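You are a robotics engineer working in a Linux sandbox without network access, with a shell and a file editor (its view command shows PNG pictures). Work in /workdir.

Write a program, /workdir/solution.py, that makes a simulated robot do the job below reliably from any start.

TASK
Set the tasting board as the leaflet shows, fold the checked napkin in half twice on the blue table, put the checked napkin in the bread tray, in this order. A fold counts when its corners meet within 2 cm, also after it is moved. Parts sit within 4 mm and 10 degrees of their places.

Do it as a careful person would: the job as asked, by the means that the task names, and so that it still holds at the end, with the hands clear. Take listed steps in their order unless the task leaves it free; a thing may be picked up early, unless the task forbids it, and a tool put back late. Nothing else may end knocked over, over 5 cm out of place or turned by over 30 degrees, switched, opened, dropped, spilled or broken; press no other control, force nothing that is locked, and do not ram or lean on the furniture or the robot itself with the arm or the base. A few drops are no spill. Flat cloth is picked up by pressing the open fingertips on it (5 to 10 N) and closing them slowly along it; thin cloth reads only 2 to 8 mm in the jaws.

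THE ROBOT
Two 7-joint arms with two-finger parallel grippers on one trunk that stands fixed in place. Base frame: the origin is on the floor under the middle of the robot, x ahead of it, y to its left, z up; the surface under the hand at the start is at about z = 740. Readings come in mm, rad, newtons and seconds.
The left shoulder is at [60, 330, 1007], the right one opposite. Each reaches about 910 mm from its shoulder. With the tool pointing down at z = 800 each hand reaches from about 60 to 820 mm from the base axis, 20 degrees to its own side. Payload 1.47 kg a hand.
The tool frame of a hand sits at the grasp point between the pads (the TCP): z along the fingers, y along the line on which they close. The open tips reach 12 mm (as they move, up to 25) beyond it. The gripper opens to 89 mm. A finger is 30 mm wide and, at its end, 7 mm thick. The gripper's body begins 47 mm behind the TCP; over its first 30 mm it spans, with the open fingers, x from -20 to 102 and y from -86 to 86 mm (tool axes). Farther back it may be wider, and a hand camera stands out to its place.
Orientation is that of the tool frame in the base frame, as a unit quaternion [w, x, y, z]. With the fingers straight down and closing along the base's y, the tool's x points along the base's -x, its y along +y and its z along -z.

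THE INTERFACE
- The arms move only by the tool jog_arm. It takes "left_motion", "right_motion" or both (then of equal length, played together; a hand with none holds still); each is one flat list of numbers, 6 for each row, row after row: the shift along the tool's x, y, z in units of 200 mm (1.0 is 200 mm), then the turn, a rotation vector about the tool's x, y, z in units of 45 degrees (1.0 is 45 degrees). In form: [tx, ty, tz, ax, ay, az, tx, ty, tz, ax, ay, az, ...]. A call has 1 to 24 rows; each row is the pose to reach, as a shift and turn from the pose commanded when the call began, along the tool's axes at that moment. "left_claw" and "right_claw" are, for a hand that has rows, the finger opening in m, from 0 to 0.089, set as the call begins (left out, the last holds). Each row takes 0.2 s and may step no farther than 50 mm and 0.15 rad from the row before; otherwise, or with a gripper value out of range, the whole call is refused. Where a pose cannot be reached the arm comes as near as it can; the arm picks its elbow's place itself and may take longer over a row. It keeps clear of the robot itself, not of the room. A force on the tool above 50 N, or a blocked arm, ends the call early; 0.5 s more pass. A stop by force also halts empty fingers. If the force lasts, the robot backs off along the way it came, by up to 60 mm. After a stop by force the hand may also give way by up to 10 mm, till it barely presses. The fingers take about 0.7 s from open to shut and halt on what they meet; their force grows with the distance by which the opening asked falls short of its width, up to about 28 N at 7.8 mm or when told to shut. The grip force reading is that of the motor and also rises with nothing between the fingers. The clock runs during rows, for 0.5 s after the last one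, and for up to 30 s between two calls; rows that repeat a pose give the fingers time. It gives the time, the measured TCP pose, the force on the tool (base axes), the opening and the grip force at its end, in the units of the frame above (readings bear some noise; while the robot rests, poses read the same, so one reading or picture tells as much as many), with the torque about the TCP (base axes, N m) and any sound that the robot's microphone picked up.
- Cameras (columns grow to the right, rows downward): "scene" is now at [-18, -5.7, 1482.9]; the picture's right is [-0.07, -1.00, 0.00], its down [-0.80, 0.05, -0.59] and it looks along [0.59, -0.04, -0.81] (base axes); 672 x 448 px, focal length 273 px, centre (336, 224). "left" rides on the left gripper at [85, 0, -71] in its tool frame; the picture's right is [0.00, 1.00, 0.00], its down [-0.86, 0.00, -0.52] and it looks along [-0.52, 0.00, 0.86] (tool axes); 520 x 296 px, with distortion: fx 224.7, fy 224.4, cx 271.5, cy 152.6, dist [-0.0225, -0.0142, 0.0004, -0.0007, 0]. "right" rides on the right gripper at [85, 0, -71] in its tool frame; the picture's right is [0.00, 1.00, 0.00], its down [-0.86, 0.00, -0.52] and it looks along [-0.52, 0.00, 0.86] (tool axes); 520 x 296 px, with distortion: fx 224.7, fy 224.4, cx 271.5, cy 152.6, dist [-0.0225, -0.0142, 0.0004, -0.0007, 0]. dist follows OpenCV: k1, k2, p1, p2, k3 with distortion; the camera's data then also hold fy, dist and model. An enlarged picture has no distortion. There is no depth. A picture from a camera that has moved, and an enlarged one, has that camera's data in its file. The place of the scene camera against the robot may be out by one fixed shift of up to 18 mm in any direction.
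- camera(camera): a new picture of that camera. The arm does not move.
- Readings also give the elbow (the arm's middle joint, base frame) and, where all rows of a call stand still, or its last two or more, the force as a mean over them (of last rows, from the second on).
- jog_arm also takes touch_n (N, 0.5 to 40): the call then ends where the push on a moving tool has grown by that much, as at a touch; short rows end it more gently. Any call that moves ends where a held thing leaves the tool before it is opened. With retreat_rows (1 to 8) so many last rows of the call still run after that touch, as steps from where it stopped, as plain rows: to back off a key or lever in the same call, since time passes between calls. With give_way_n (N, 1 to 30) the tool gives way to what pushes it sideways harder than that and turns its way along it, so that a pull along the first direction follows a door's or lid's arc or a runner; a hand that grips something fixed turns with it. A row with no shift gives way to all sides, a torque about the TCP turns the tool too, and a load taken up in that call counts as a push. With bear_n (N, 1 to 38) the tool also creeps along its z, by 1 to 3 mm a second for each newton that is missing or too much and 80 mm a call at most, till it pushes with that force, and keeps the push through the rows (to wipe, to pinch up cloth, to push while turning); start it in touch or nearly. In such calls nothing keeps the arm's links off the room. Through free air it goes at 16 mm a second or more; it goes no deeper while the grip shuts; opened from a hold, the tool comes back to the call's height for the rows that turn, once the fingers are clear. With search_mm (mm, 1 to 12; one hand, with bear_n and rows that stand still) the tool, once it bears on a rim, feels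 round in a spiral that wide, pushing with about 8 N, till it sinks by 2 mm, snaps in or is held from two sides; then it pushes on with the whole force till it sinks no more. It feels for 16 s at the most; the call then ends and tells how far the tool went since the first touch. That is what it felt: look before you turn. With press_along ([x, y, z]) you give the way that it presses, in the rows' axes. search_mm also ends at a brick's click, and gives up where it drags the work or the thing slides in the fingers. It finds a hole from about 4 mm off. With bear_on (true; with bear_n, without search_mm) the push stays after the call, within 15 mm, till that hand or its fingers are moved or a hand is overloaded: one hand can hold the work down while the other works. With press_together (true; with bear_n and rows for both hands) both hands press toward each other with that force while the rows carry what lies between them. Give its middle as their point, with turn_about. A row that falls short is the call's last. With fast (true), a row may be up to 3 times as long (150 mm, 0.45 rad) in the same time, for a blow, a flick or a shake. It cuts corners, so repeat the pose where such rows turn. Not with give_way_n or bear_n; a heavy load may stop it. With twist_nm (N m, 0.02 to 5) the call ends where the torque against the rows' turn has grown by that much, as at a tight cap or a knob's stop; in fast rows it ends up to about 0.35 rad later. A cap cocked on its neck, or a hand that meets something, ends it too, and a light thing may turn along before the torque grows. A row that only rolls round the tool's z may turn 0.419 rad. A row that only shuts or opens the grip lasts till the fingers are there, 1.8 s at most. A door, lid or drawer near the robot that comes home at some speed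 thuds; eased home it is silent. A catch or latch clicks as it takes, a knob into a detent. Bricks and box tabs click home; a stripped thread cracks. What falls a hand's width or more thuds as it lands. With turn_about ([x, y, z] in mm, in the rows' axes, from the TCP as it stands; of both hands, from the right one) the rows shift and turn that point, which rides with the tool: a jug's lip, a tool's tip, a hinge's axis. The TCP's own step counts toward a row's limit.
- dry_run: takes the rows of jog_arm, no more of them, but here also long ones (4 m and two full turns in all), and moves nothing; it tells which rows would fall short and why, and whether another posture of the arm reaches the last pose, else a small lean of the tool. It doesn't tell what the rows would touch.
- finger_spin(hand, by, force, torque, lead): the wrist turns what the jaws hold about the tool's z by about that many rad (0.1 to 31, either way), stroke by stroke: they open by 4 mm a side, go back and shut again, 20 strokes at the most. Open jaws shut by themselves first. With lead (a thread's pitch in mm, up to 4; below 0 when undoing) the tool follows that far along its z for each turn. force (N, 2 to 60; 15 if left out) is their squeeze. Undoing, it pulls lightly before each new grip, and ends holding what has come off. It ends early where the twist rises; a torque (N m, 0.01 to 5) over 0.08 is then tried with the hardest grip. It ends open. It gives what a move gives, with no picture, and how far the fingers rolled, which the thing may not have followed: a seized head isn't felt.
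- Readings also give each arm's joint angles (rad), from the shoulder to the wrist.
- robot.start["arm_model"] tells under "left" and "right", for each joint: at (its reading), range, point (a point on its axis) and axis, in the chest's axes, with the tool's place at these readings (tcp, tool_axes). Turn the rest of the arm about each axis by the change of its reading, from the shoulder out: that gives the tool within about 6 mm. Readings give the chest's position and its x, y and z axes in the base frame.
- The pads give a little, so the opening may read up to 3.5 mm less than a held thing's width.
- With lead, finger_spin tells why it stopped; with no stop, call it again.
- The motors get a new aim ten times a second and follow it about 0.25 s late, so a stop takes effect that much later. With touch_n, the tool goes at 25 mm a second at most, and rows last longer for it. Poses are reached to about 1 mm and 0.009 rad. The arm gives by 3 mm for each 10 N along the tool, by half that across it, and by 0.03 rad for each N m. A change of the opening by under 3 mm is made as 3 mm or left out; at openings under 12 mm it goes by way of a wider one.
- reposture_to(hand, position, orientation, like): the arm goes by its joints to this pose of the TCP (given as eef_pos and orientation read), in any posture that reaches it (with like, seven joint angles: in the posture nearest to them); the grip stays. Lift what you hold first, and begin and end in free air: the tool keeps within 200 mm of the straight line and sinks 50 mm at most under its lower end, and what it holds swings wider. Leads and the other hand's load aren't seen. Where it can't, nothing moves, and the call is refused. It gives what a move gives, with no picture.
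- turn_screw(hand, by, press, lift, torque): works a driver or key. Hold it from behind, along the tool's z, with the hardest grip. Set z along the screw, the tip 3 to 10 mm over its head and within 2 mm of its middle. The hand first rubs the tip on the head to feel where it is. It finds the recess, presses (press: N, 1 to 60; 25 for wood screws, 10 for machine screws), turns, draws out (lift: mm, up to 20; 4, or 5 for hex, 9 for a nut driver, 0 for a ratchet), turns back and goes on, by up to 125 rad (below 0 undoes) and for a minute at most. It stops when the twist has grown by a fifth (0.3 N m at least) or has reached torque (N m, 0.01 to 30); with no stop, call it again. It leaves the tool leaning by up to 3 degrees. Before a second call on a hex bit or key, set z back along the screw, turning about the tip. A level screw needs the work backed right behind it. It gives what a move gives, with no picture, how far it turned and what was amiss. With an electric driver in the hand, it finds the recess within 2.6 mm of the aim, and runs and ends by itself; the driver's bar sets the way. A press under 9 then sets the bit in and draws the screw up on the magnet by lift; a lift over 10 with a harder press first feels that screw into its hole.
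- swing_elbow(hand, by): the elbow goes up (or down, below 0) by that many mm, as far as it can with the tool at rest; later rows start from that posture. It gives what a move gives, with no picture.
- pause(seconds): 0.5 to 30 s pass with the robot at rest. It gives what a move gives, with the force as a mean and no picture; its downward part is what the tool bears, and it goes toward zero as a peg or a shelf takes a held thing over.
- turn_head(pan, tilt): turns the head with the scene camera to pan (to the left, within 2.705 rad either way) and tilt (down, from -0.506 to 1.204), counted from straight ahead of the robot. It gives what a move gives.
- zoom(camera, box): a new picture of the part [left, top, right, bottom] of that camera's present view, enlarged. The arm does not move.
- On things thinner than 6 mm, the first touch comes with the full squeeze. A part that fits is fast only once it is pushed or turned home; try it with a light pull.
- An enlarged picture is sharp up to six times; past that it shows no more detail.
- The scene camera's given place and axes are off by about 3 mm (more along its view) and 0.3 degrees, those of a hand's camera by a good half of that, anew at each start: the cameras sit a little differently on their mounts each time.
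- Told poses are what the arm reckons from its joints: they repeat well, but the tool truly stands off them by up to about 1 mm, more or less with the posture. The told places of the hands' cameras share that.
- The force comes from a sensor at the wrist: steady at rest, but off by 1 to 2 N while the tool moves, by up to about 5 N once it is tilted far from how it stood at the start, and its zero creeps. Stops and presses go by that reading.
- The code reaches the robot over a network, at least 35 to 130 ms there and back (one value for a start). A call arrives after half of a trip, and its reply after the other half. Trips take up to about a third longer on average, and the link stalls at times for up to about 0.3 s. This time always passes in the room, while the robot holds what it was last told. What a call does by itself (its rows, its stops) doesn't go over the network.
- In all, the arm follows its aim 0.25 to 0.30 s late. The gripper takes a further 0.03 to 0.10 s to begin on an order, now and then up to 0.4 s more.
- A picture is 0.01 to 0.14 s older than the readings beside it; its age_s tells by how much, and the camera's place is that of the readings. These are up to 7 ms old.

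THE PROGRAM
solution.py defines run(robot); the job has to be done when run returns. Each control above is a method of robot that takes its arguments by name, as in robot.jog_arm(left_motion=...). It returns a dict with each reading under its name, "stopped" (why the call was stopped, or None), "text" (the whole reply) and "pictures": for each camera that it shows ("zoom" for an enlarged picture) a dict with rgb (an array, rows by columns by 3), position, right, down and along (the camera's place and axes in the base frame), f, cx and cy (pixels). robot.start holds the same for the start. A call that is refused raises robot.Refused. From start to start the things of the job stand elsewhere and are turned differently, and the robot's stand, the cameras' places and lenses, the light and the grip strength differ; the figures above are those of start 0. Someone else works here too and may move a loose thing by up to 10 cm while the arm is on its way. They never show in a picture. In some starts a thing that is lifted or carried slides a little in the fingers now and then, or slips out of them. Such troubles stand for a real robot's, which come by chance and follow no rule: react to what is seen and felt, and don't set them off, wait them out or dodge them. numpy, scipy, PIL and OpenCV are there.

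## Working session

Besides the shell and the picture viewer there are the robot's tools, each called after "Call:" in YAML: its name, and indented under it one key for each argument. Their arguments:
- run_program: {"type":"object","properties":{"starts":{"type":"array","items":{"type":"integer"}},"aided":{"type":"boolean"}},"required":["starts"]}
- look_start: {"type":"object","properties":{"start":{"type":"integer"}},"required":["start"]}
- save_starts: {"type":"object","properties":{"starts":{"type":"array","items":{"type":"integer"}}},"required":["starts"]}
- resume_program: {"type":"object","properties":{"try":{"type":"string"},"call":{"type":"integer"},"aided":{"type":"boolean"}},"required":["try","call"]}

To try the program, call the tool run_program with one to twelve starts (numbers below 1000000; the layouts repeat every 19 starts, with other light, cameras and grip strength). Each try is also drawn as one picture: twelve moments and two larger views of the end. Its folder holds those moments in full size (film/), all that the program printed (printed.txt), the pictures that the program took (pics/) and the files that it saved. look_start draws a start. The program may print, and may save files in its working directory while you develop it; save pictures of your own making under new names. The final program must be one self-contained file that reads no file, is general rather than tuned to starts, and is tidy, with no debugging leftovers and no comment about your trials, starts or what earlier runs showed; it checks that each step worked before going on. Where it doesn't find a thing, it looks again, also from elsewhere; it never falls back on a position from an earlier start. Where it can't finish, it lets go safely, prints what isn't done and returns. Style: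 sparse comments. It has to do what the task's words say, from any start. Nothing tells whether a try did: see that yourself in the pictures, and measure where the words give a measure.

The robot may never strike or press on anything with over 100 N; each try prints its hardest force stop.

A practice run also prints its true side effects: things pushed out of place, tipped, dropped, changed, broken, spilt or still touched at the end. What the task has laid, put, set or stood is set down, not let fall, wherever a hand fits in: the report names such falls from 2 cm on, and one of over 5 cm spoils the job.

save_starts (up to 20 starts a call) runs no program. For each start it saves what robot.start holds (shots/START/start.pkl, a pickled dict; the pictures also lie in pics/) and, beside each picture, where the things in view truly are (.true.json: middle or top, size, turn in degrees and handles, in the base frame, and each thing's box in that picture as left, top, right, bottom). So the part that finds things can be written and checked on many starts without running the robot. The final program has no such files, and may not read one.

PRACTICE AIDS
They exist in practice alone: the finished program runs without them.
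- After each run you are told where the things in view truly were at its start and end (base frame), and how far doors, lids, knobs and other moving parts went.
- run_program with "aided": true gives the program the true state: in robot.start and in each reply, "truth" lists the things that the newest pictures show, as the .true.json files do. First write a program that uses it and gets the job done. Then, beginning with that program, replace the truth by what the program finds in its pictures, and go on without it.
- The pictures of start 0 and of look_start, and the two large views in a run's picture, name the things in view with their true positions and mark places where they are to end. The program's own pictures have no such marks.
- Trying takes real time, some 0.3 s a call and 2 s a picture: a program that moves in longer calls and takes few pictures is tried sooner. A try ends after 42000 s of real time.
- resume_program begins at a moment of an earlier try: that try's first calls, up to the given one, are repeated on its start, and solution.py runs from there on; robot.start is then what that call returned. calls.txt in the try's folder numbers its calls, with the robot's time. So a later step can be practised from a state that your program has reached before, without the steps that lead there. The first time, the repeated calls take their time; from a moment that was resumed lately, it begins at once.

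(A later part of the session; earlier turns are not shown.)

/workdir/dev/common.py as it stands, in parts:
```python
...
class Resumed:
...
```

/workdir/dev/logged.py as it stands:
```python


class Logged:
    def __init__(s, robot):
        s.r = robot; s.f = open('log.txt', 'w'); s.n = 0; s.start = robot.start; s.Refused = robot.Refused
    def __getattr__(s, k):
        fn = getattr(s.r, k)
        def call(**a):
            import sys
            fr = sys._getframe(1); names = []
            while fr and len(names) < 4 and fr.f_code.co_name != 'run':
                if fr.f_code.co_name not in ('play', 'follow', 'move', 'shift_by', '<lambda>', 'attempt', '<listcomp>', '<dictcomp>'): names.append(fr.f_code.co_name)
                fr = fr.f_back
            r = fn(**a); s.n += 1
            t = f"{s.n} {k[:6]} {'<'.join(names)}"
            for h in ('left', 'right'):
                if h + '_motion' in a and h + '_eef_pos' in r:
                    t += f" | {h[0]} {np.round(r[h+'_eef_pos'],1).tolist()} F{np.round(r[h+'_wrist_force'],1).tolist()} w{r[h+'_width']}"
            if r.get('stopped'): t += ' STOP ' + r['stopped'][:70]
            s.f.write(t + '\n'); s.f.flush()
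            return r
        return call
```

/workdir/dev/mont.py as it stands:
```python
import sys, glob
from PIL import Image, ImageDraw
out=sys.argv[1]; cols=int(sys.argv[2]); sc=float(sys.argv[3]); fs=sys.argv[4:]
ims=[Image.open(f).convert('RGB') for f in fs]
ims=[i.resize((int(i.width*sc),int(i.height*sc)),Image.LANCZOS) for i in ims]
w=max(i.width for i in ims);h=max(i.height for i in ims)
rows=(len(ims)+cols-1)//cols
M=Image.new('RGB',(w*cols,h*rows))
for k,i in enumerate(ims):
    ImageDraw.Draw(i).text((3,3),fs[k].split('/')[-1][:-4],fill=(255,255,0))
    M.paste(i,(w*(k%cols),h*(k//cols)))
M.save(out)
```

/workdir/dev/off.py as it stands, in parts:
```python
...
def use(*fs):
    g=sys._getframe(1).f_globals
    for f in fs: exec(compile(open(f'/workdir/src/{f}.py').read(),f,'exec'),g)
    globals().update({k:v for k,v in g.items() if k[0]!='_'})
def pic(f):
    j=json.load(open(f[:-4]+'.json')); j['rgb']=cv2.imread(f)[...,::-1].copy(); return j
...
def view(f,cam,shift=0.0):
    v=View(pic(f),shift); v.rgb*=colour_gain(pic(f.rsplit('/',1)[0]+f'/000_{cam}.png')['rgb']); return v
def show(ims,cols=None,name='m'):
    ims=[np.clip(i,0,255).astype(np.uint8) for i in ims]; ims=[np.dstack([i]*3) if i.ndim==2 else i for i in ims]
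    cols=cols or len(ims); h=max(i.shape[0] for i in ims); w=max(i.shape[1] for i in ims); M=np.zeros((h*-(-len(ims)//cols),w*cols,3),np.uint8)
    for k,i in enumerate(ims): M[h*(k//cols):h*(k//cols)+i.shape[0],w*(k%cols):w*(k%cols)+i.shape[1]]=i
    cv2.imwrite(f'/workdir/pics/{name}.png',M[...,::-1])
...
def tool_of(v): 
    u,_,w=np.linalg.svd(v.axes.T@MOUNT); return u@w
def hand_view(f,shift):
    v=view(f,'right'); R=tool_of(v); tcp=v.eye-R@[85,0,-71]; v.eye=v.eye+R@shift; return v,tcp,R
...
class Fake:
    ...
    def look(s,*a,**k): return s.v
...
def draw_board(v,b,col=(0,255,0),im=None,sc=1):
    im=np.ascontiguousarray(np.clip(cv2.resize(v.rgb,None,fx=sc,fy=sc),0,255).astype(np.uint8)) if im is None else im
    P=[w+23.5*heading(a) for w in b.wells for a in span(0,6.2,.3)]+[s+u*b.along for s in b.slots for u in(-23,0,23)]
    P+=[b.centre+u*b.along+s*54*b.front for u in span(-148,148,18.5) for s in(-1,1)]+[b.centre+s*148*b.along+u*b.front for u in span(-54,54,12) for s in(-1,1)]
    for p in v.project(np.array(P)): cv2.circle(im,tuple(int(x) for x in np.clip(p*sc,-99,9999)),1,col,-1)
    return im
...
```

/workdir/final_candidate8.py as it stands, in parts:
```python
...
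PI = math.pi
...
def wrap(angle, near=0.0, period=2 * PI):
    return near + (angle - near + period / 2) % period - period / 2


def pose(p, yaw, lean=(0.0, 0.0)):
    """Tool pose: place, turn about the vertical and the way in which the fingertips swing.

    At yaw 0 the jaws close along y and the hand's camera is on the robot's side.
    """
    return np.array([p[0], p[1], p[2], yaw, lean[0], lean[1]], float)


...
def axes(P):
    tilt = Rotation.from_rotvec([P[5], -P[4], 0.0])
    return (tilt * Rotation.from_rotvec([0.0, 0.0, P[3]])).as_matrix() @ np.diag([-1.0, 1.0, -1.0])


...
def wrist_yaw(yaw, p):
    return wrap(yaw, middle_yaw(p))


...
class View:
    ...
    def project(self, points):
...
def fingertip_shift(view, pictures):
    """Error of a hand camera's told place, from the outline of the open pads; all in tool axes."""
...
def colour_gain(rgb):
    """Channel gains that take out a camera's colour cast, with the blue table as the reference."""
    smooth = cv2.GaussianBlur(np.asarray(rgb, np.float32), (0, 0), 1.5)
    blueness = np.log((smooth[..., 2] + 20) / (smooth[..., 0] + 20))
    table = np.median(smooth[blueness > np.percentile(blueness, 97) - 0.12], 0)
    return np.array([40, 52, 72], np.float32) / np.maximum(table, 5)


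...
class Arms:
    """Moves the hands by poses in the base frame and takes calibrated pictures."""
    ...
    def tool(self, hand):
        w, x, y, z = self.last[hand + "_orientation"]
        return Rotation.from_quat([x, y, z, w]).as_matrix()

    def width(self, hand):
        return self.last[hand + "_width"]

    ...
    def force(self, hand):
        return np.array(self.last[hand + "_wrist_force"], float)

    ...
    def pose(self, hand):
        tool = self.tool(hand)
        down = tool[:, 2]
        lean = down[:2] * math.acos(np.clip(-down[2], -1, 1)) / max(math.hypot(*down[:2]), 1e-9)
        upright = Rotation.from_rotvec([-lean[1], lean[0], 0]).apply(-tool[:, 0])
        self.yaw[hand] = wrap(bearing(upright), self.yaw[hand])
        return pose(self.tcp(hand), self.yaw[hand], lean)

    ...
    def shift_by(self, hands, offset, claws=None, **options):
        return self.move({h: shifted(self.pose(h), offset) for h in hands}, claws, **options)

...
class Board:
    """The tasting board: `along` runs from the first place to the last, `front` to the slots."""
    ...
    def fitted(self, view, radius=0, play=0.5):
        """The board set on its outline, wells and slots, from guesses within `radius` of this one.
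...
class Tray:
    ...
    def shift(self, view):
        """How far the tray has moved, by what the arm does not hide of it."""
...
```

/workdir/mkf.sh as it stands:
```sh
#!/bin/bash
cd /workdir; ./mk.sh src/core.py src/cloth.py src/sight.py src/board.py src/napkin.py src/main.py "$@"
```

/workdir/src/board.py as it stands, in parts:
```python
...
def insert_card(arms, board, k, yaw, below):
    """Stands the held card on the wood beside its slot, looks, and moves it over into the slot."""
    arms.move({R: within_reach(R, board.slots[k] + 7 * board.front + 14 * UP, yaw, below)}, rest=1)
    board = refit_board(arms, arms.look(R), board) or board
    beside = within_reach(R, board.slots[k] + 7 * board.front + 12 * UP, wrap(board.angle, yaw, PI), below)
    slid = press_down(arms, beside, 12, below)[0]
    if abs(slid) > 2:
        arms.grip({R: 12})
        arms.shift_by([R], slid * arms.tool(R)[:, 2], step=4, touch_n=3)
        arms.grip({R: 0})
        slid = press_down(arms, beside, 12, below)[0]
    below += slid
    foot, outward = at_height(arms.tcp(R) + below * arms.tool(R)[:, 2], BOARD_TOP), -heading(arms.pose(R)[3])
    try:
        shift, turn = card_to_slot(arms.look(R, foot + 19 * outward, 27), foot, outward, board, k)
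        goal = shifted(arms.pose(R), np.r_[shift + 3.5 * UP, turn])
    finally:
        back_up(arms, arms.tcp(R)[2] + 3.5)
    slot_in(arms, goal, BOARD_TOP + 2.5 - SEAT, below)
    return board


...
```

```bash
cd /workdir && cat > /tmp/t1.py <<'E'
from off import *
use('core','sight')
run='/workdir/runs/204_start278/pics/'
f0=run+'000_right.png'; v=view(f0,'right'); T=tool_of(v); v.eye=np.array([85.,0,-71]); v.axes=v.axes@T
sh,share=fingertip_shift(v,[view(run+f,'right').rgb for f in('000_right.png','015_right.png')]); print(sh,share)
v,tcp,Rm=hand_view(run+'016_right.png',sh)
b0,s=Board(np.array([603,-330,762.]),math.radians(88)).fitted(v,20); print('start',b0.centre.round(1),math.degrees(b0.angle),s,b0.slots[0].round(1))
ims=[]
for f,k in(('139_right.png',0),('300_right.png',0),('402_right.png',1)):
    v,tcp,Rm=hand_view(run+f,sh)
    v.rgb=v.rgb[:int(v.project(tcp+Rm@[15,0,25])[1])]
    print(f,'tcp',tcp.round(1),'foot',(tcp+58*Rm[:,2]).round(1))
    for d in([0,0,0],[-3,0,0],[-3,-4,0],[3,0,0]):
        b,s=Board(b0.centre+d,b0.angle).fitted(v,5); print('  ',b.centre.round(1),round(math.degrees(b.angle),1),round(s),b.slots[k].round(1))
    ims.append(draw_board(v,b,sc=2))
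for f in ('317_zoom.png','374_zoom.png','418_zoom.png'):
    v,tcp,Rm=hand_view(run+f,sh); print(f,tcp.round(1),Rm[:,2].round(3))
show(ims,1)
E
PYTHONPATH=dev:$PYTHONPATH python /tmp/t1.py
```

```text
[-1.65517599  0.99968692  5.33717487] 0.6551724137931034
start [ 599.2 -336.4  762. ] 87.97683552996948 98.88479945909111 [ 635.4 -445.8  762. ]
139_right.png tcp [ 582.2 -370.3  856.3] foot [ 582.  -370.3  798.3]
   [ 599.1 -335.6  762. ] 88.0 41 [ 635.2 -445.   762. ]
   [ 599.1 -335.6  762. ] 87.9 41 [ 635.2 -445.   762. ]
   [ 599.1 -335.6  762. ] 87.9 41 [ 635.2 -445.   762. ]
   [ 599.1 -335.6  762. ] 87.9 42 [ 635.2 -445.   762. ]
300_right.png tcp [ 641.6 -446.1  832.4] foot [ 641.3 -445.9  774.4]
   [ 602.2 -331.   762. ] 88.3 23 [ 639.  -440.1  762. ]
   [ 602.5 -330.7  762. ] 88.0 28 [ 638.7 -440.   762. ]
   [ 602.2 -330.9  762. ] 88.3 24 [ 639.  -440.1  762. ]
   [ 602.2 -331.   762. ] 88.3 23 [ 639.  -440.1  762. ]
402_right.png tcp [ 644.7 -367.9  833.1] foot [ 644.4 -367.9  775.1]
   [ 602.4 -331.1  762. ] 88.3 32 [ 641.3 -368.3  762. ]
   [ 602.4 -331.1  762. ] 88.3 32 [ 641.3 -368.2  762. ]
   [ 602.4 -331.1  762. ] 88.4 32 [ 641.3 -368.3  762. ]
   [ 602.4 -331.1  762. ] 88.3 32 [ 641.3 -368.3  762. ]
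317_zoom.png [ 648.1 -439.8  833.5] [ 0.016 -0.008 -1.   ]
374_zoom.png [ 639.1 -440.4  845.4] [-0.004 -0.001 -1.   ]
418_zoom.png [ 648.6 -369.1  816.5] [-0.001 -0.001 -1.   ]
```

```bash
cd /workdir && cat dev/common.py && cat > /tmp/t2.py <<'E'
from off import *
use('core','sight')
print({c:colour_gain(pic(f'/workdir/runs/204_start278/pics/000_{c}.png')['rgb']).round(4).tolist() for c in('right','scene')})
E
G=$(PYTHONPATH=dev:$PYTHONPATH python /tmp/t2.py); echo $G; cat > dev/m_t.py <<E

def run(robot):
    arms=Arms(Logged(Resumed(robot)))
    arms.yaw[R]=wrist_yaw(arms.pose(R)[3],arms.tcp(R)); arms.asked[R]=0
    for c,g in $G.items(): arms.gain[c]=np.array(g,np.float32)
    arms.shift[R]=np.array([-1.655,1.0,5.337])
    board=Board(np.array([599.1,-335.6,762.]),math.radians(88)); k=0
    print(arms.pose(R),arms.force(R),arms.width(R))
    yaw=wrap(board.angle,arms.pose(R)[3],PI)
    g=arms.grip
    def grip(*a,**k):
        arms.look(R); g(*a,**k); arms.look(R)
    arms.grip=grip
    board=insert_card(arms,board,k,yaw,58)
    print(open('log.txt').read())
E
./mkf.sh dev/logged.py dev/common.py dev/m_t.py
```

```text
def variant(n):
    import os
    k=0
    while True:
        try: os.close(os.open(f'/tmp/variant_{k}',os.O_CREAT|os.O_EXCL)); return k%n
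        except FileExistsError: k+=1
def truth(robot,name):
    for t in robot.camera(camera='scene')['truth']:
        if t['name']==name: return t
def corners(robot): return np.array(truth(robot,'checked napkin')['own_corners'],float)
def report(robot,tag,d,c):
    C=corners(robot); m=C.mean(0); I=lambda v:np.round(v).astype(int).tolist()
    print(tag,'d',I((C-m)@d),'c',I((C-m)@c),'z',I(C[:,2]-741),'SPREAD',round(max(np.linalg.norm(p-q) for p in C for q in C))); return C
def local(robot,tag,S,d,c):
    C=corners(robot)-S; print(tag,[[int(round(p@d+180)),int(round(p@c+90)),int(p[2])] for p in C]); return C
def tips(p,yaw,lean=(0,0),opening=0):
    P=pose(p,yaw,lean); return shifted(P,-axes(P)[:,2]*tip_reach(opening))
class Resumed:
    def __init__(s, robot):
        s.r = robot; pics = {c: robot.camera(camera=c)['pictures'][c] for c in ('scene', 'left', 'right')}
        s.start = dict(robot.pause(seconds=0.5), pictures=pics)
    def __getattr__(s, k): return getattr(s.r, k)
{'right': [0.9276999831199646, 0.9235000014305115, 0.9103000164031982], 'scene': [0.868399977684021, 0.9172000288963318, 0.9318000078201294]}
```

Call:
resume_program:
  try: "204_start278"
  call: 260
  aided: true

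```text
start 278: the program ran to its end; ended at 394 s after 30 calls; force stops 0; side effects: beer card0 is still touched; taster3 is still touched; picture: runs/208_start278/film.png
truly, at the start (base frame, mm): beer tasting board middle [602.0, -334.0, 751.0], turned 88.0 degrees; tasting glass middle [427.0, -155.0, 784.0], turned 2.0 degrees; wheat beer card middle [320.0, -308.0, 770.0], turned -90.0 degrees; tasting glass middle [471.0, -327.0, 784.0], turned 115.0 degrees; pale beer card middle [320.0, -176.0, 770.0], turned -90.0 degrees; tasting glass middle [422.0, -235.0, 784.0], turned -71.0 degrees; amber beer card middle [320.0, -374.0, 770.0], turned -90.0 degrees; tasting glass middle [437.0, -491.0, 784.0], turned 147.0 degrees; hoppy beer card middle [320.0, -242.0, 770.0], turned -90.0 degrees; checked napkin middle [449.0, 94.0, 740.0], its own corners [[266.0, 283.0, 741.0], [263.0, -79.0, 741.0], [623.0, -89.0, 741.0], [626.0, 274.0, 741.0]], 100% lying open; blue table top [595.0, 70.0, 740.0], turned -90.0 degrees; bread tray top [488.0, 428.0, 745.0], turned -92.0 degrees
truly, at the end (base frame, mm): beer tasting board middle [603.0, -329.0, 751.0], turned 88.0 degrees; tasting glass middle [585.0, -365.0, 793.0], turned 3.0 degrees; wheat beer card middle [641.0, -439.0, 776.0], turned 88.0 degrees; tasting glass middle [587.0, -293.0, 793.0], turned 116.0 degrees; pale beer card middle [320.0, -176.0, 770.0], turned -90.0 degrees; tasting glass middle [589.0, -222.0, 793.0], turned -70.0 degrees; amber beer card middle [320.0, -374.0, 770.0], turned -90.0 degrees; tasting glass middle [583.0, -436.0, 793.0], turned 148.0 degrees; hoppy beer card middle [320.0, -242.0, 770.0], turned -90.0 degrees; checked napkin middle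 [449.0, 94.0, 740.0], its own corners [[266.0, 283.0, 741.0], [263.0, -79.0, 741.0], [623.0, -89.0, 741.0], [626.0, 274.0, 741.0]], 100% lying open; blue table top [595.0, 70.0, 740.0], turned -90.0 degrees; bread tray top [488.0, 428.0, 745.0], turned -92.0 degrees; leaflet middle [810.0, -239.0, 873.0], turned -92.0 degrees; bread tray middle [488.0, 428.0, 755.0], turned -92.0 degrees
[ 6.42100000e+02 -4.45100000e+02  8.33400000e+02  4.66851775e+00
 -1.32163001e-03  4.27527284e-03] [-0.2  0.1 -0.4] 2.7
1 jog_ar insert_card | r [642.0, -445.0, 834.6] F[-0.2, 0.1, -0.5] w2.7
2 camera look<insert_card
3 jog_ar settle<press_down<insert_card | r [646.4, -441.2, 833.8] F[-0.5, -0.6, 3.0] w3.3
4 jog_ar settle<press_down<insert_card | r [646.4, -441.0, 833.8] F[-0.3, -1.5, 5.2] w3.3
5 jog_ar settle<press_down<insert_card | r [646.1, -440.7, 833.9] F[0.3, -2.4, 7.2] w3.3
6 jog_ar settle<press_down<insert_card | r [644.8, -440.8, 833.7] F[0.3, -2.3, 8.0] w3.3
7 jog_ar press_down<insert_card | r [645.0, -440.5, 833.6] F[-0.6, 0.2, 0.5] w3.3 STOP stopped in row 2 (right hand): the force on the tool changed by as muc
8 jog_ar press_down<insert_card | r [646.1, -440.5, 833.7] F[-0.9, 0.0, 4.1] w3.3
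9 camera look<grip<insert_card
10 jog_ar grip<grip<insert_card | r [646.0, -440.4, 833.8] F[-0.3, 0.0, -0.2] w12.0
11 camera look<grip<insert_card
12 jog_ar insert_card | r [645.6, -440.6, 817.1] F[-0.1, -0.1, -0.1] w12.0
13 camera look<grip<insert_card
14 jog_ar grip<grip<insert_card | r [645.4, -440.5, 816.9] F[-0.1, 0.0, 0.0] w2.7
15 camera look<grip<insert_card
16 jog_ar settle<press_down<insert_card | r [646.2, -440.4, 831.8] F[-0.4, 0.1, -0.1] w2.7
17 jog_ar press_down<insert_card | r [646.6, -440.9, 817.0] F[0.2, 0.0, 0.5] w2.7 STOP stopped in row 5 (right hand): the force on the tool changed by as muc
18 jog_ar press_down<insert_card | r [646.9, -440.8, 816.9] F[-1.0, 0.3, 3.6] w2.7
19 zoom look<insert_card
20 jog_ar back_up<insert_card | r [646.5, -440.6, 817.3] F[0.1, 0.1, -0.3] w2.7
21 jog_ar settle<press_down<slot_in<insert_card | r [639.1, -436.4, 820.7] F[-0.3, -0.1, -0.1] w2.7
22 jog_ar settle<press_down<slot_in<insert_card | r [640.5, -437.6, 820.7] F[-0.3, 0.0, 0.1] w2.7
23 jog_ar settle<press_down<slot_in<insert_card | r [639.5, -436.5, 820.7] F[0.1, 0.1, -0.2] w2.7
24 jog_ar settle<press_down<slot_in<insert_card | r [639.1, -436.4, 819.5] F[-0.3, -0.1, -0.2] w2.7
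25 jog_ar press_down<slot_in<insert_card | r [640.2, -436.7, 805.2] F[0.0, 0.0, 0.5] w2.7 STOP stopped in row 6 (right hand): the force on the tool changed by as muc
26 jog_ar press_down<slot_in<insert_card | r [640.2, -436.9, 805.3] F[-0.2, 0.1, 4.6] w2.7
```

```bash
cd /workdir && python - <<'E'
p='src/board.py'; s=open(p).read()
old='''    if abs(slid) > 2:
        arms.grip({R: 12})
        arms.shift_by([R], slid * arms.tool(R)[:, 2], step=4, touch_n=3)
'''
new='''    for opening in (12, 22, 22):
        if abs(slid) < 2:
            break
        arms.grip({R: opening})
        arms.shift_by([R], slid * arms.tool(R)[:, 2], step=4, touch_n=3)
'''
assert old in s; open(p,'w').write(s.replace(old,new))
E
cat src/napkin.py src/main.py dev/m_hand2.py; cat /tmp/variants
```

```text
# ---------------------------------------------------------------- folding the napkin

BITE = 35.0


class Strip:
    """The once-folded napkin: u counts from its near end, v from its open edge to the crease."""

    def __init__(self, middle, angle=PI / 4):
        self.middle, self.angle = middle, angle
        self.along, self.across = heading(angle), heading(angle - PI / 2)

    def point(self, u, v, z=0.0):
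        return self.middle + (u - NAPKIN / 2) * self.along + (v - NAPKIN / 4) * self.across + z * UP

    def hold(self, hand, p, degrees, lean):
        """The pose with the shut fingertips at p, turned by so many degrees against the strip."""
        return within_reach(hand, p, self.angle + math.radians(degrees), SHUT, lean)


def place_for_strip(view, napkin):
    """A free stretch of table on which both arms reach the once-folded napkin."""
    points = grid(CLOTH * UP, X, span(100, 1000, 4), Y, span(-600, 600, 4))
    rgb = view.sample(points)
    table = table_top(rgb)
    cloth = ndimage.binary_dilation(napkin.covers(points), iterations=3)
    free = ndimage.binary_closing(is_table(rgb) | cloth, iterations=2) | ~ndimage.binary_erosion(table, iterations=6)
    strips = Strip(grid(CLOTH * UP, X, span(440, 620, 5), Y, span(-160, 160, 5)).reshape(-1, 3))

    def room(mask, vs):
        inside = 4 * (ndimage.distance_transform_edt(mask) - ndimage.distance_transform_edt(~mask))
        covered = np.array([strips.point(u, v) for u in span(0, 375, 15) for v in vs])
        index = np.moveaxis((covered - points[0, 0])[..., :2] / 4, -1, 0)
        return ndimage.map_coordinates(inside, index, order=1, mode="nearest").min(0)

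    cramped = np.maximum(25 - room(table, [-5, 185]), 0) + np.maximum(25 - room(free, span(-45, 195, 15)), 0)
    stretch = sum(np.maximum(apart(strips.point(u, 150), SHOULDERS[h]) - reach, 0)
                  for h, u, reach in ((R, 352, 760), (L, 210, 645), (L, 210, 660)))
    return Strip(strips.middle[np.argmin(3 * cramped + stretch + apart(strips.middle, [520, -20]) / 5)])


def pinch(arms, goals, gaps, drift=np.zeros(3)):
    """Presses the open fingertips on the cloth and closes them along it, gap by gap. Returns the poses then.

    With `drift` the hand moves along, a step ahead of the jaws, so that the finger on that side stays put.
    """
    def pressing(way):
        now = {}
        for h, P in goals.items():
            down = axes(P)[:, 2]
            now[h] = shifted(P, drift * way + down * (arms.tcp(h)[2] - P[2]) / down[2])
        return now

    arms.touch_down(goals)
    arms.move(pressing(0), rest=3, bear_n=7)
    for gap in gaps:
        way = (gaps[0] - max(gap - 4, 3)) / 2
        arms.play({h: [P] for h, P in pressing(way).items()}, {h: gap for h in goals}, bear_n=7)
    arms.grip({h: 0 for h in goals}, rest=0)
    base = pressing(way)
    arms.move({h: shifted(P, 12 * UP) for h, P in base.items()})
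    check_hold(arms, goals)
    return base


def check_hold(arms, hands):
    if not all(arms.holds(h) for h in hands):
        raise Failed("the napkin is not in the fingers")


def let_go(arms, hands):
    arms.grip({h: 24 for h in hands}, rest=2)
    arms.shift_by(hands, 100 * UP)


def pinch_fold(arms, hand, spot, inward, yaw):
    """Pinches a folded edge against a finger that stays put on the cloth. Returns the pose and the way inward."""
    def over(p, turn=0.0):
        return fingertips_at(p, min(yaw + turn, 2 * PI + bearing(p - SHOULDERS[hand])), opening)

    spot, toward_camera, opening = at_height(spot, CLOTH + 6), -heading(yaw), BITE + 9
    arms.follow({hand: [over(spot + 120 * UP), over(spot + 60 * UP)]}, {hand: opening}, rest=2)
    close = Cloth(arms.look(hand), spot, 110, 0.5)
    ends = [close.edge(spot + s * toward_camera, -inward, 30) for s in (-5, 55)]
    turn = wrap(bearing(ends[1] - ends[0]) - bearing(toward_camera))
    inward = heading(bearing(inward) + turn)
    goal = over(at_height(ends[0] + 5 * toward_camera + (BITE - opening / 2) * inward, CLOTH + 1), turn)
    return pinch(arms, {hand: goal}, [*np.arange(opening, 5, -4), 0], inward)[hand], inward


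def middle_line(arms, napkin):
    """Poses for pinching the open napkin at both ends of its middle line, measured by the hands' cameras."""
    middle, angle, size = napkin.frame()
    ahead, left = heading(angle), heading(angle + PI / 2)
    outward, inward_yaw = {L: left, R: -left}, {L: PI / 2, R: 1.5 * PI}
    arms.move({h: pose(at_height(middle + o * (size[1] / 2 - 10), 890), inward_yaw[h] + angle)
               for h, o in outward.items()}, {L: OPEN, R: OPEN}, rest=2)
    seen, corners, spots, sign = [], [], {}, None
    for h, o in outward.items():
        arms.calibrate_hand(h)
        side = Cloth(arms.look(h), middle + o * size[1] / 2, 250)
        seen += [napkin.corner(o + ahead), napkin.corner(o - ahead)]
        corners += [side.corner(o + ahead), side.corner(o - ahead)]
        spots[h], sign = side.check_line(side.edge(np.mean(corners[-2:], 0), o) - 20.5 * o, ahead, sign)
    if apart(seen, corners).max() > 22:
        raise Failed("the napkin is not where it was")
    turn = bearing(spots[L] - spots[R]) - PI / 2
    goals = {h: fingertips_at(p, inward_yaw[h] + turn, 40) for h, p in spots.items()}
    arms.move({h: shifted(P, 45 * UP) for h, P in goals.items()}, {L: 40, R: 40}, rest=1)
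    for h, o in outward.items():
        close, edge = Cloth(arms.look(h), spots[h], 70, 0.5), spots[h] + 20.5 * o
        if apart([close.edge(edge, o, 10), close.check_line(spots[h], ahead, sign)[0]], [edge, spots[h]]).max() > 4:
            raise Failed("the napkin is not where it was")
    arms.calibrate_scene(napkin.view, seen, corners)
    return goals


def first_fold(arms):
    """Lifts the napkin by its middle line, turns it and lays it down doubled; the right hand keeps hold."""
    arms.park(yaws={L: PI / 2, R: 1.5 * PI})
    napkin = find_napkin(arms, folds=0)
    strip = place_for_strip(arms.look("scene"), napkin)
    base = pinch(arms, middle_line(arms, napkin), [40, 14, 0])
    centre, turn = (base[L][:3] + base[R][:3]) / 2, strip.angle - base[L][3]
    way = [(centre + t * (strip.point(180, -67) - centre), t, 197) for t in np.linspace(0, 1, 6)]
    way += [(strip.point(180, v), 1, z) for v, z in ((-42, 168), (9, 122), (60, 71), (103, 34), (137, 14), (158, 10))]
    routes = {h: [] for h in HANDS}
    for (p, share, z), (h, P) in itertools.product(way, base.items()):
        tips = p + Rotation.from_rotvec(share * turn * UP).apply(P[:3] - centre)
        routes[h].append(within_reach(h, at_height(tips, P[2] - SHUT + z), P[3] + share * turn, SHUT))
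    arms.follow(routes, step=20)
    let_go(arms, [L])
    return strip


def take_open_corner(arms, strip):
    """Stands the strip's near end on edge with the right hand, so that the left can grip both layers by their faces."""
    def raised(u, v, share):
        return foot + Rotation.from_rotvec(-share * PI / 2 * hinge).apply(strip.point(u, v) - foot)

    foot, hinge, left = strip.point(10, 0), heading(strip.angle - PI / 4), heading(strip.angle + PI / 4)
    raising = [strip.hold(R, raised(20, 158, t) + 10 * (1 - t) * UP, 180 - 45 * t, -0.6 * t * hinge)
               for t in span(0, 1, 0.25)]
    arms.follow({R: raising[1:]}, step=15, rest=2)
    goal = strip.hold(L, raised(31, 52, 1) + 7 * left, 135, hinge)
    before = shifted(goal, -55 * axes(goal)[:, 2])
    approach = [pose(at_height(before[:3] + 40 * hinge + 190 * left, 900), goal[3]),
                shifted(before, 40 * left + 50 * UP), before]
    arms.follow({L: approach[:2]}, {L: 85})
    arms.last = arms.robot.swing_elbow(hand=L, by=300)
    arms.move({L: before})
    arms.move({L: goal}, step=15, rest=1)
    for opening in (60, 40, 20, 0, 0):
        arms.grip({L: opening}, rest=0)
    try:
        check_hold(arms, HANDS)
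    except Failed:
        arms.grip({L: 60})
        arms.follow({L: approach[::-1]})
        arms.follow({R: raising[::-1]}, step=15)
        raise


def flip(arms, strip):
    """Carries the strip's near end over onto its far end, by the crease and by the open corner."""
    crease = [(130, 146, 120, 90, 0.55), (200, 151, 125, 65, 0.45), (280, 150, 95, 40, 0.25),
              (339, 149, 45, 28, 0.05), (354, 149, 14, 25, 0)]
    corner = [(110, 49, 100, 0.3, 0), (200, 49, 125, 0.33, 0), (280, 48, 95, 0.4, 0.15),
              (338, 47, 45, 0.45, 0.25), (354, 47, 18, 0.45, 0.25)]
    along, across = strip.along, strip.across
    arms.follow({R: [strip.hold(R, strip.point(*p), turn, -lean * across) for *p, turn, lean in crease],
                 L: [strip.hold(L, strip.point(*p), 90, lean * across - back * along) for *p, lean, back in corner]},
                step=20)
    arms.grip({R: 24}, rest=1)  # first, or the taut cloth pulls the corners aside
    arms.grip({L: 16}, rest=1)
    out = -arms.tool(L)[:, 2]
    away = {R: (25 * UP, 70 * UP - 20 * along, 130 * UP - 120 * along),
            L: (25 * out + 10 * along, 70 * out + 20 * along, 150 * out - 40 * across)}
    arms.follow({h: [shifted(arms.pose(h), step) for step in away[h]] for h in HANDS}, step=15)


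def second_fold(arms, strip):
    """Folds the strip in half, taking hold of its crease again if it has slipped. Returns how it is turned."""
    arms.park([L] if arms.holds(R) else HANDS)
    seen = Strip(*find_napkin(arms, 1, strip.angle).frame(strip.angle)[:2])
    if not arms.holds(R) or apart(seen.middle, strip.middle) > 20:
        strip = Strip(seen.point(175, 92), seen.angle)
        let_go(arms, [R])
        pinch_fold(arms, R, strip.point(20, 176), -strip.across, strip.angle + PI)
    take_open_corner(arms, strip)
    flip(arms, strip)
    arms.park()
    return find_napkin(arms, 2, strip.angle).frame(strip.angle)[1]


def fold_napkin(arms):
    """Folds the napkin twice. Returns the bearing from its second fold to its loose ends."""
    strip = attempt(arms, lambda _: first_fold(arms))
    return attempt(arms, lambda _: second_fold(arms, strip), 3)


# ---------------------------------------------------------------- putting the napkin in the tray

TRAY_SIZE, TRAY_RIM = (255.0, 255.0), 770.0
OFF_MIDDLE, TRAIL, SLANT = 45.0, 86.0, 0.66


class Tray:
    """The bread tray; `way` is the direction across it that points most to the left."""

    def __init__(self, view):
        centre, angle = find_block(view, TRAY_SIZE, TRAY_RIM, "tray")
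        marks, steps = np.array(outline_marks(view, centre, angle, TRAY_SIZE)), span(-19.5, 19.5)
        p, n = (Rotation.from_rotvec(angle * UP).apply(marks[:, i]) for i in (0, 1))
        r, _, b = channels(view.sample(centre + p[:, None] + steps[:, None] * n[:, None]))
        *shift, turn = robust_solve(np.c_[n[:, :2], np.cross(p, n)[:, 2]], (r > 0.9 * b).sum(1) - 22, 4)[0]
        self.view, self.centre = view, centre + [*shift, 0]
        self.way = heading(wrap(angle + turn, PI / 2, PI / 2))
        self.side = np.cross(UP, self.way)

    def distance(self, p):
        """How far p is outside the tray's outline."""
        return np.abs((p - self.centre) @ np.c_[self.way, self.side]).max(-1) - TRAY_SIZE[0] / 2

    def holds(self, napkin):
        """Whether all of the napkin is seen through the tray's opening."""
        return np.mean(self.distance(napkin.view.at_height(napkin.points, TRAY_RIM)) < 4) > 0.995

    def shift(self, view):
        """How far the tray has moved, by what the arm does not hide of it."""
        points = grid(self.centre - 15 * UP, X, span(-300, 300, 2), Y, span(-300, 300, 2))
        shape = hull(largest(is_wood(self.view.sample(points)) & (self.distance(points) < 20)))[50:-50, 50:-50]
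        rgb = view.sample(points)
        now = ndimage.binary_opening(is_wood(rgb), iterations=5).astype(np.float32) - is_table(rgb)
        shifts = grid(np.zeros(3), X, span(-100, 100, 2), Y, span(-100, 100, 2))
        match = cv2.matchTemplate(now, shape.astype(np.float32), cv2.TM_CCORR) - 5 * apart(shifts, [0, 0])
        return shifts.reshape(-1, 3)[match.argmax()]


def tow(start, outward, tray):
    """Poses that draw the napkin clear of the tray, round in a curve and over the rim, and square it inside.

    `outward` is the bearing that its held edge faces. Held off the middle, it trails at a slant and turns
    late; the hand does the same, or it would fan the layers out. The curve ends before the rim, since a
    crease that is pushed sideways there rolls up. The hand rises most at the rim: the corner that hangs
    from it would push the tray along.
    """
    way = heading(bearing(tray.way) + 0.05)
    turn = late = outward + SLANT
    middle, yaw, route = start[:3] - TRAIL * heading(turn), start[3] - turn, [shifted(start, 12 * UP)]
    for _ in range(300):
        rest = tray.centre - 21 * tray.side - middle
        ahead, aside = rest @ way, rest @ np.cross(UP, way)
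        if ahead < 2:
            break
        steer = math.atan2(aside, max(35, 0.2 * ahead)) if ahead > 35 else 0.45
        cramped = heading(turn) @ way < -0.6 and tray.distance(middle) < 220
        if not cramped or apart(route[-1], SHOULDERS[L]) > 660:
            turn += np.clip(bearing(way) + steer - turn, -0.2, 0.08)
        late += (turn - late) / 4
        middle = middle + 5 * heading(turn)
        hand = middle + TRAIL * heading(turn)
        lift = np.interp(tray.distance(hand), [-70, -20, 35, 100], [44, 58, 58, 20])
        route.append(pose(at_height(hand, start[2] + np.interp(ahead, [5, 50], [19, lift])), yaw + late))
    return route[::-2][::-1]


def draw_in(arms, route, tray):
    """Follows the route. Where the napkin catches on the rim and pushes the tray, it is lifted free."""
    rim, over = (max(1, int(np.argmax([tray.distance(P[:3]) < d for P in route]))) for d in (75, -15))
    arms.follow({L: route[:rim]}, step=8)
    check_hold(arms, [L])
    if np.linalg.norm(tray.shift(arms.look("scene"))) > 20:
        raise Failed("the tray is not where it was")
    arms.follow({L: route[rim - 1:over]}, step=8)
    pushed = tray.shift(arms.look("scene"))
    higher = 25 * UP * (np.linalg.norm(pushed) > 5)
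    rest = [shifted(P, pushed + higher * 0.85 ** i) for i, P in enumerate(route[over:])]
    arms.follow({L: [shifted(route[over - 1], higher)] + rest}, step=8)


def put_in_tray(arms, angle):
    """Takes the folded napkin by its second fold and draws it, low, into the tray."""
    def look():
        arms.park(yaws={L: 1.5 * PI})
        tray, napkin = arms.find(Tray, L, [430]), find_napkin(arms, 2, angle)
        return tray, napkin, tray.holds(napkin)

    def carry(_):
        nonlocal angle
        tray, napkin, done = look()
        if done:
            return
        middle, angle, size = napkin.frame(angle)
        spot = middle - heading(angle) * size[0] / 2 + heading(angle - PI / 2) * OFF_MIDDLE
        base, inward = pinch_fold(arms, L, spot, heading(angle), angle + 1.5 * PI)
        try:
            draw_in(arms, tow(base, bearing(inward) + PI, tray), tray)
        finally:
            angle += arms.pose(L)[3] - base[3]
        let_go(arms, [L])
        if not look()[2]:
            raise Failed("the napkin does not lie in the tray")

    attempt(arms, carry)


# ---------------------------------------------------------------- the job

def run(robot):
    arms = Arms(robot)
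    to_do = ["set the tasting board", "fold the napkin", "put the napkin in the tray"]
    try:
        arms.park([L])
        set_board(arms)
        to_do.pop(0)
        angle = fold_napkin(arms)
        to_do.pop(0)
        put_in_tray(arms, angle)
    except (Failed, robot.Refused) as problem:
        print(f"Stopped: {problem}. Not done: {', '.join(to_do)}.")
        with contextlib.suppress(Failed, robot.Refused):
            make_safe(arms)
            arms.park()

def take_open_corner(arms, strip, V):
    def raised(u, v, share):
        return foot + Rotation.from_rotvec(-share * PI / 2 * hinge).apply(strip.point(u, v) - foot)
    foot, hinge, left = strip.point(10, 0), heading(strip.angle - PI / 4), heading(strip.angle + PI / 4)
    def tell(t): print(t,str(np.round((corners(arms.robot)[[1,2]]-foot)).astype(int).tolist()).replace(' ',''),end=' ')
    tell('flat')
    sh=V.get('share',1)
    raising = [strip.hold(R, raised(20, 158, sh*t) + 10 * (1 - t) * UP + t*(V.get('up',0)*UP+V.get('h',0)*hinge), 180 - 45 * t, -V.get('rlean',0.6) * t * hinge)
               for t in span(0, 1, 0.25)]
    arms.follow({R: raising[1:]}, step=15, rest=2); tell('raised'); arms.look('scene',foot+50*hinge+50*UP,100)
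    goal = strip.hold(L, raised(*V.get('G',(31, 52)), 1) + V.get('side',7) * left, 135, hinge)
    wide = shifted(goal, V.get('wide',0)*left)
    before = shifted(wide, -55 * axes(goal)[:, 2])
    approach = [pose(at_height(before[:3] + 40 * hinge + 190 * left, 900), goal[3]),
                shifted(before, 40 * left + 50 * UP), before]
    arms.follow({L: approach[:2]}, {L: V.get('open',85)})
    arms.last = arms.robot.swing_elbow(hand=L, by=300)
    arms.move({L: before}); arms.look(L); tell('before')
    arms.move({L: wide}, step=15, rest=1); arms.look(L); tell('goal')
    for opening in (60, 40, 20, 0, 0):
        arms.move({L: goal}, {L: opening})
    arms.look(L); tell('shut'); print('w',arms.width(L),arms.width(R))
def offs(robot,s,tag):
    C=corners(robot)[[1,2,0,3]]; I=lambda v:np.round(v).astype(int).tolist(); D=(C[:3]-C[3])@np.c_[s.along,s.across,UP]
    print(tag,str(I(D.T)).replace(' ',''),'C1-C2',I(D[0]-D[1]),'=',round(max(np.linalg.norm(p-q) for p in C for q in C)),end=' ')
def run(robot):
    V=eval(open('/tmp/variants').read()); v=V[variant(len(V))]; print(v)
    robot=Resumed(robot); arms=Arms(robot); arms.asked[R]=0; arms.yaw[R]=1.25*PI
    s=Strip(np.zeros(3)); tip=arms.tcp(R)+SHUT*arms.tool(R)[:,2]
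    strip=Strip(at_height(5*np.round((tip-s.point(20,158))/5),741)); print(strip.middle)
    take_open_corner(arms,strip,v); flip(arms,strip); arms.park(); offs(robot,strip,'FOLD'); find_napkin(arms,2,strip.angle)
[{}]
```

```bash
cd /workdir && cat src/cloth.py
```

```text
# ---------------------------------------------------------------- seeing the napkin

NAPKIN, CHECK = 360.0, 15.0
CLOTH = TABLE + 1


def largest(mask):
    labels, count = ndimage.label(mask)
    return labels == 1 + np.argmax(np.bincount(labels.ravel())[1:]) if count else mask


class Cloth:
    """The napkin's outline and checks as a picture shows them around a point."""

    def __init__(self, view, near, radius, step=1.0):
        self.view, self.origin, self.radius, self.step = view, np.array(near, float), radius, step
        steps = span(-radius, radius, step)
        points = grid(self.origin, X, steps, Y, steps)
        r, g, b = channels(cv2.GaussianBlur(view.sample(points), (0, 0), 0.8))
        red = ndimage.binary_opening((r > 1.65 * g) & (g < 1.4 * b) & (r > 25), np.ones((int(4 / step),) * 2))
        near_red = ndimage.distance_transform_edt(~red) * step < 25 if red.any() else red
        mask = near_red & (r > 0.88 * b) & ((g < 1.33 * b) | (r > 2 * g)) & ((r > 1.3 * g) | (r > 60))
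        mask = ndimage.binary_opening(mask & view.sees(points), np.ones((int(3 / step),) * 2))
        self.mask = ndimage.binary_fill_holes(largest(ndimage.binary_closing(mask, np.ones((3, 3)))))
        self.points = points[self.mask]
        self.area = len(self.points) * step ** 2

    def frame(self, turn=0.0):
        """Middle, turn (the one nearest to `turn`) and size of the rectangle round the outline."""
        angle = wrap(math.radians(cv2.minAreaRect(self.points[:, :2].astype(np.float32))[2]), turn, PI / 2)
        ahead, left = heading(angle), heading(angle + PI / 2)
        uv = (self.points - self.origin) @ np.array([ahead, left]).T
        middle = (uv.min(0) + uv.max(0)) / 2
        return self.origin + middle[0] * ahead + middle[1] * left, angle, np.ptp(uv, axis=0)

    def corner(self, outward):
        if not self.area:
            raise Failed("the napkin is not where it was")
        return self.points[np.argmax(self.points @ outward)] + 0.5 * self.step * unit(outward)

    def covers(self, points):
        index = ((points - self.origin)[..., :2] + self.radius) / self.step
        return ndimage.map_coordinates(self.mask.astype(np.float32), np.moveaxis(index, -1, 0), order=1) > 0.5

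    def edge(self, p, outward, reach=25.0):
        """Where the outline crosses the line through p, within `reach` of it."""
        steps = span(-reach, reach, self.step / 2)
        inside = self.covers(p + steps[:, None] * outward)
        if not inside.any() or inside[-1]:
            raise Failed("the napkin's edge is not where it was")
        return p + steps[np.flatnonzero(inside)[-1]] * outward

    def check_line(self, p, along, sign=None):
        """The border between two checks nearest to p, and its sign: +1 where red follows white."""
        steps = span(-2.2 * CHECK, 2.2 * CHECK, 0.5)
        r, g, _ = channels(self.view.sample(grid(p, along, steps, np.cross(UP, along), span(-10, 10, 0.5))))
        redness, window = np.log(r / g).mean(1), np.hanning(len(steps))
        wave = np.sum(window * (redness - np.average(redness, weights=window)) * np.exp(-1j * PI * steps / CHECK))
        rising = -np.angle(wave) * CHECK / PI - CHECK / 2
        offsets = {1: wrap(rising, 0, 2 * CHECK), -1: wrap(rising + CHECK, 0, 2 * CHECK)}
        sign = sign or min(offsets, key=lambda s: abs(offsets[s]))
        return p + offsets[sign] * along, sign


def find_napkin(arms, folds, turn=0.0):
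    """The napkin, which has to have the size that so many folds give it."""
    def outline(view):
        napkin = Cloth(view, [520, 100, CLOTH + 4 * folds], 600, 2.0)
        if napkin.area < 8000:
            raise Failed("the napkin is not in sight")
        middle, _, size = napkin.frame()
        radius = np.linalg.norm(size) / 2 + 10
        napkin = Cloth(arms.look(view.camera, middle, radius), middle, radius + 20)
        wanted = NAPKIN / np.array([[1, 1], [1, 2], [2, 2]][folds])
        if np.abs(napkin.frame(turn)[2] - 1.03 * wanted).max() > 25 or napkin.area < 0.8 * wanted.prod():
            raise Failed(f"the napkin does not lie {('open', 'folded once', 'folded twice')[folds]}")
        return napkin

    return arms.find(outline, L, [60, 430])
```

```bash
cd /workdir && ls runs/205_start283/pics/*.png runs/206_start283/pics/*.png; cat runs/205_start283/printed.txt runs/206_start283/printed.txt; python dev/mont.py /tmp/m.png 3 0.8 $(ls runs/206_start283/pics/*.png | grep -v "/000_" | tail -5) $(ls runs/205_start283/pics/*.png | grep -v "/000_"| tail -5)
```

```text
runs/205_start283/pics/380_zoom.png
runs/205_start283/pics/381_scene.png
runs/205_start283/pics/382_left.png
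runs/205_start283/pics/383_right.png
runs/205_start283/pics/385_scene.png
runs/205_start283/pics/387_scene.png
runs/205_start283/pics/388_zoom.png
runs/205_start283/pics/392_left.png
runs/205_start283/pics/393_scene.png
runs/205_start283/pics/395_left.png
runs/205_start283/pics/396_scene.png
runs/205_start283/pics/402_left.png
runs/205_start283/pics/403_scene.png
runs/205_start283/pics/412_scene.png
runs/205_start283/pics/413_scene.png
runs/205_start283/pics/414_zoom.png
runs/206_start283/pics/393_scene.png
runs/206_start283/pics/394_left.png
runs/206_start283/pics/395_right.png
runs/206_start283/pics/397_scene.png
runs/206_start283/pics/398_zoom.png
runs/206_start283/pics/404_scene.png
{}
[535.  -0. 741.]
flat [[-4,7,0],[-5,-9,0]] raised [[8,-10,3],[2,-19,0]] before [[8,-10,3],[2,-19,0]] goal [[8,-10,3],[2,-19,0]] shut [[12,15,3],[7,-2,10]] w 1.9 1.9
FOLD [[11,6,11],[2,-5,-6],[2,6,1]] C1-C2 [4, 7, -4] = 13 shut [[13,9,10],[6,-2,12]] 1.7 1.9 [31.  7. 36.]
flipped [[244,50,2],[242,248,7]] 15.6 24.0 [223. 321. 170.]
```

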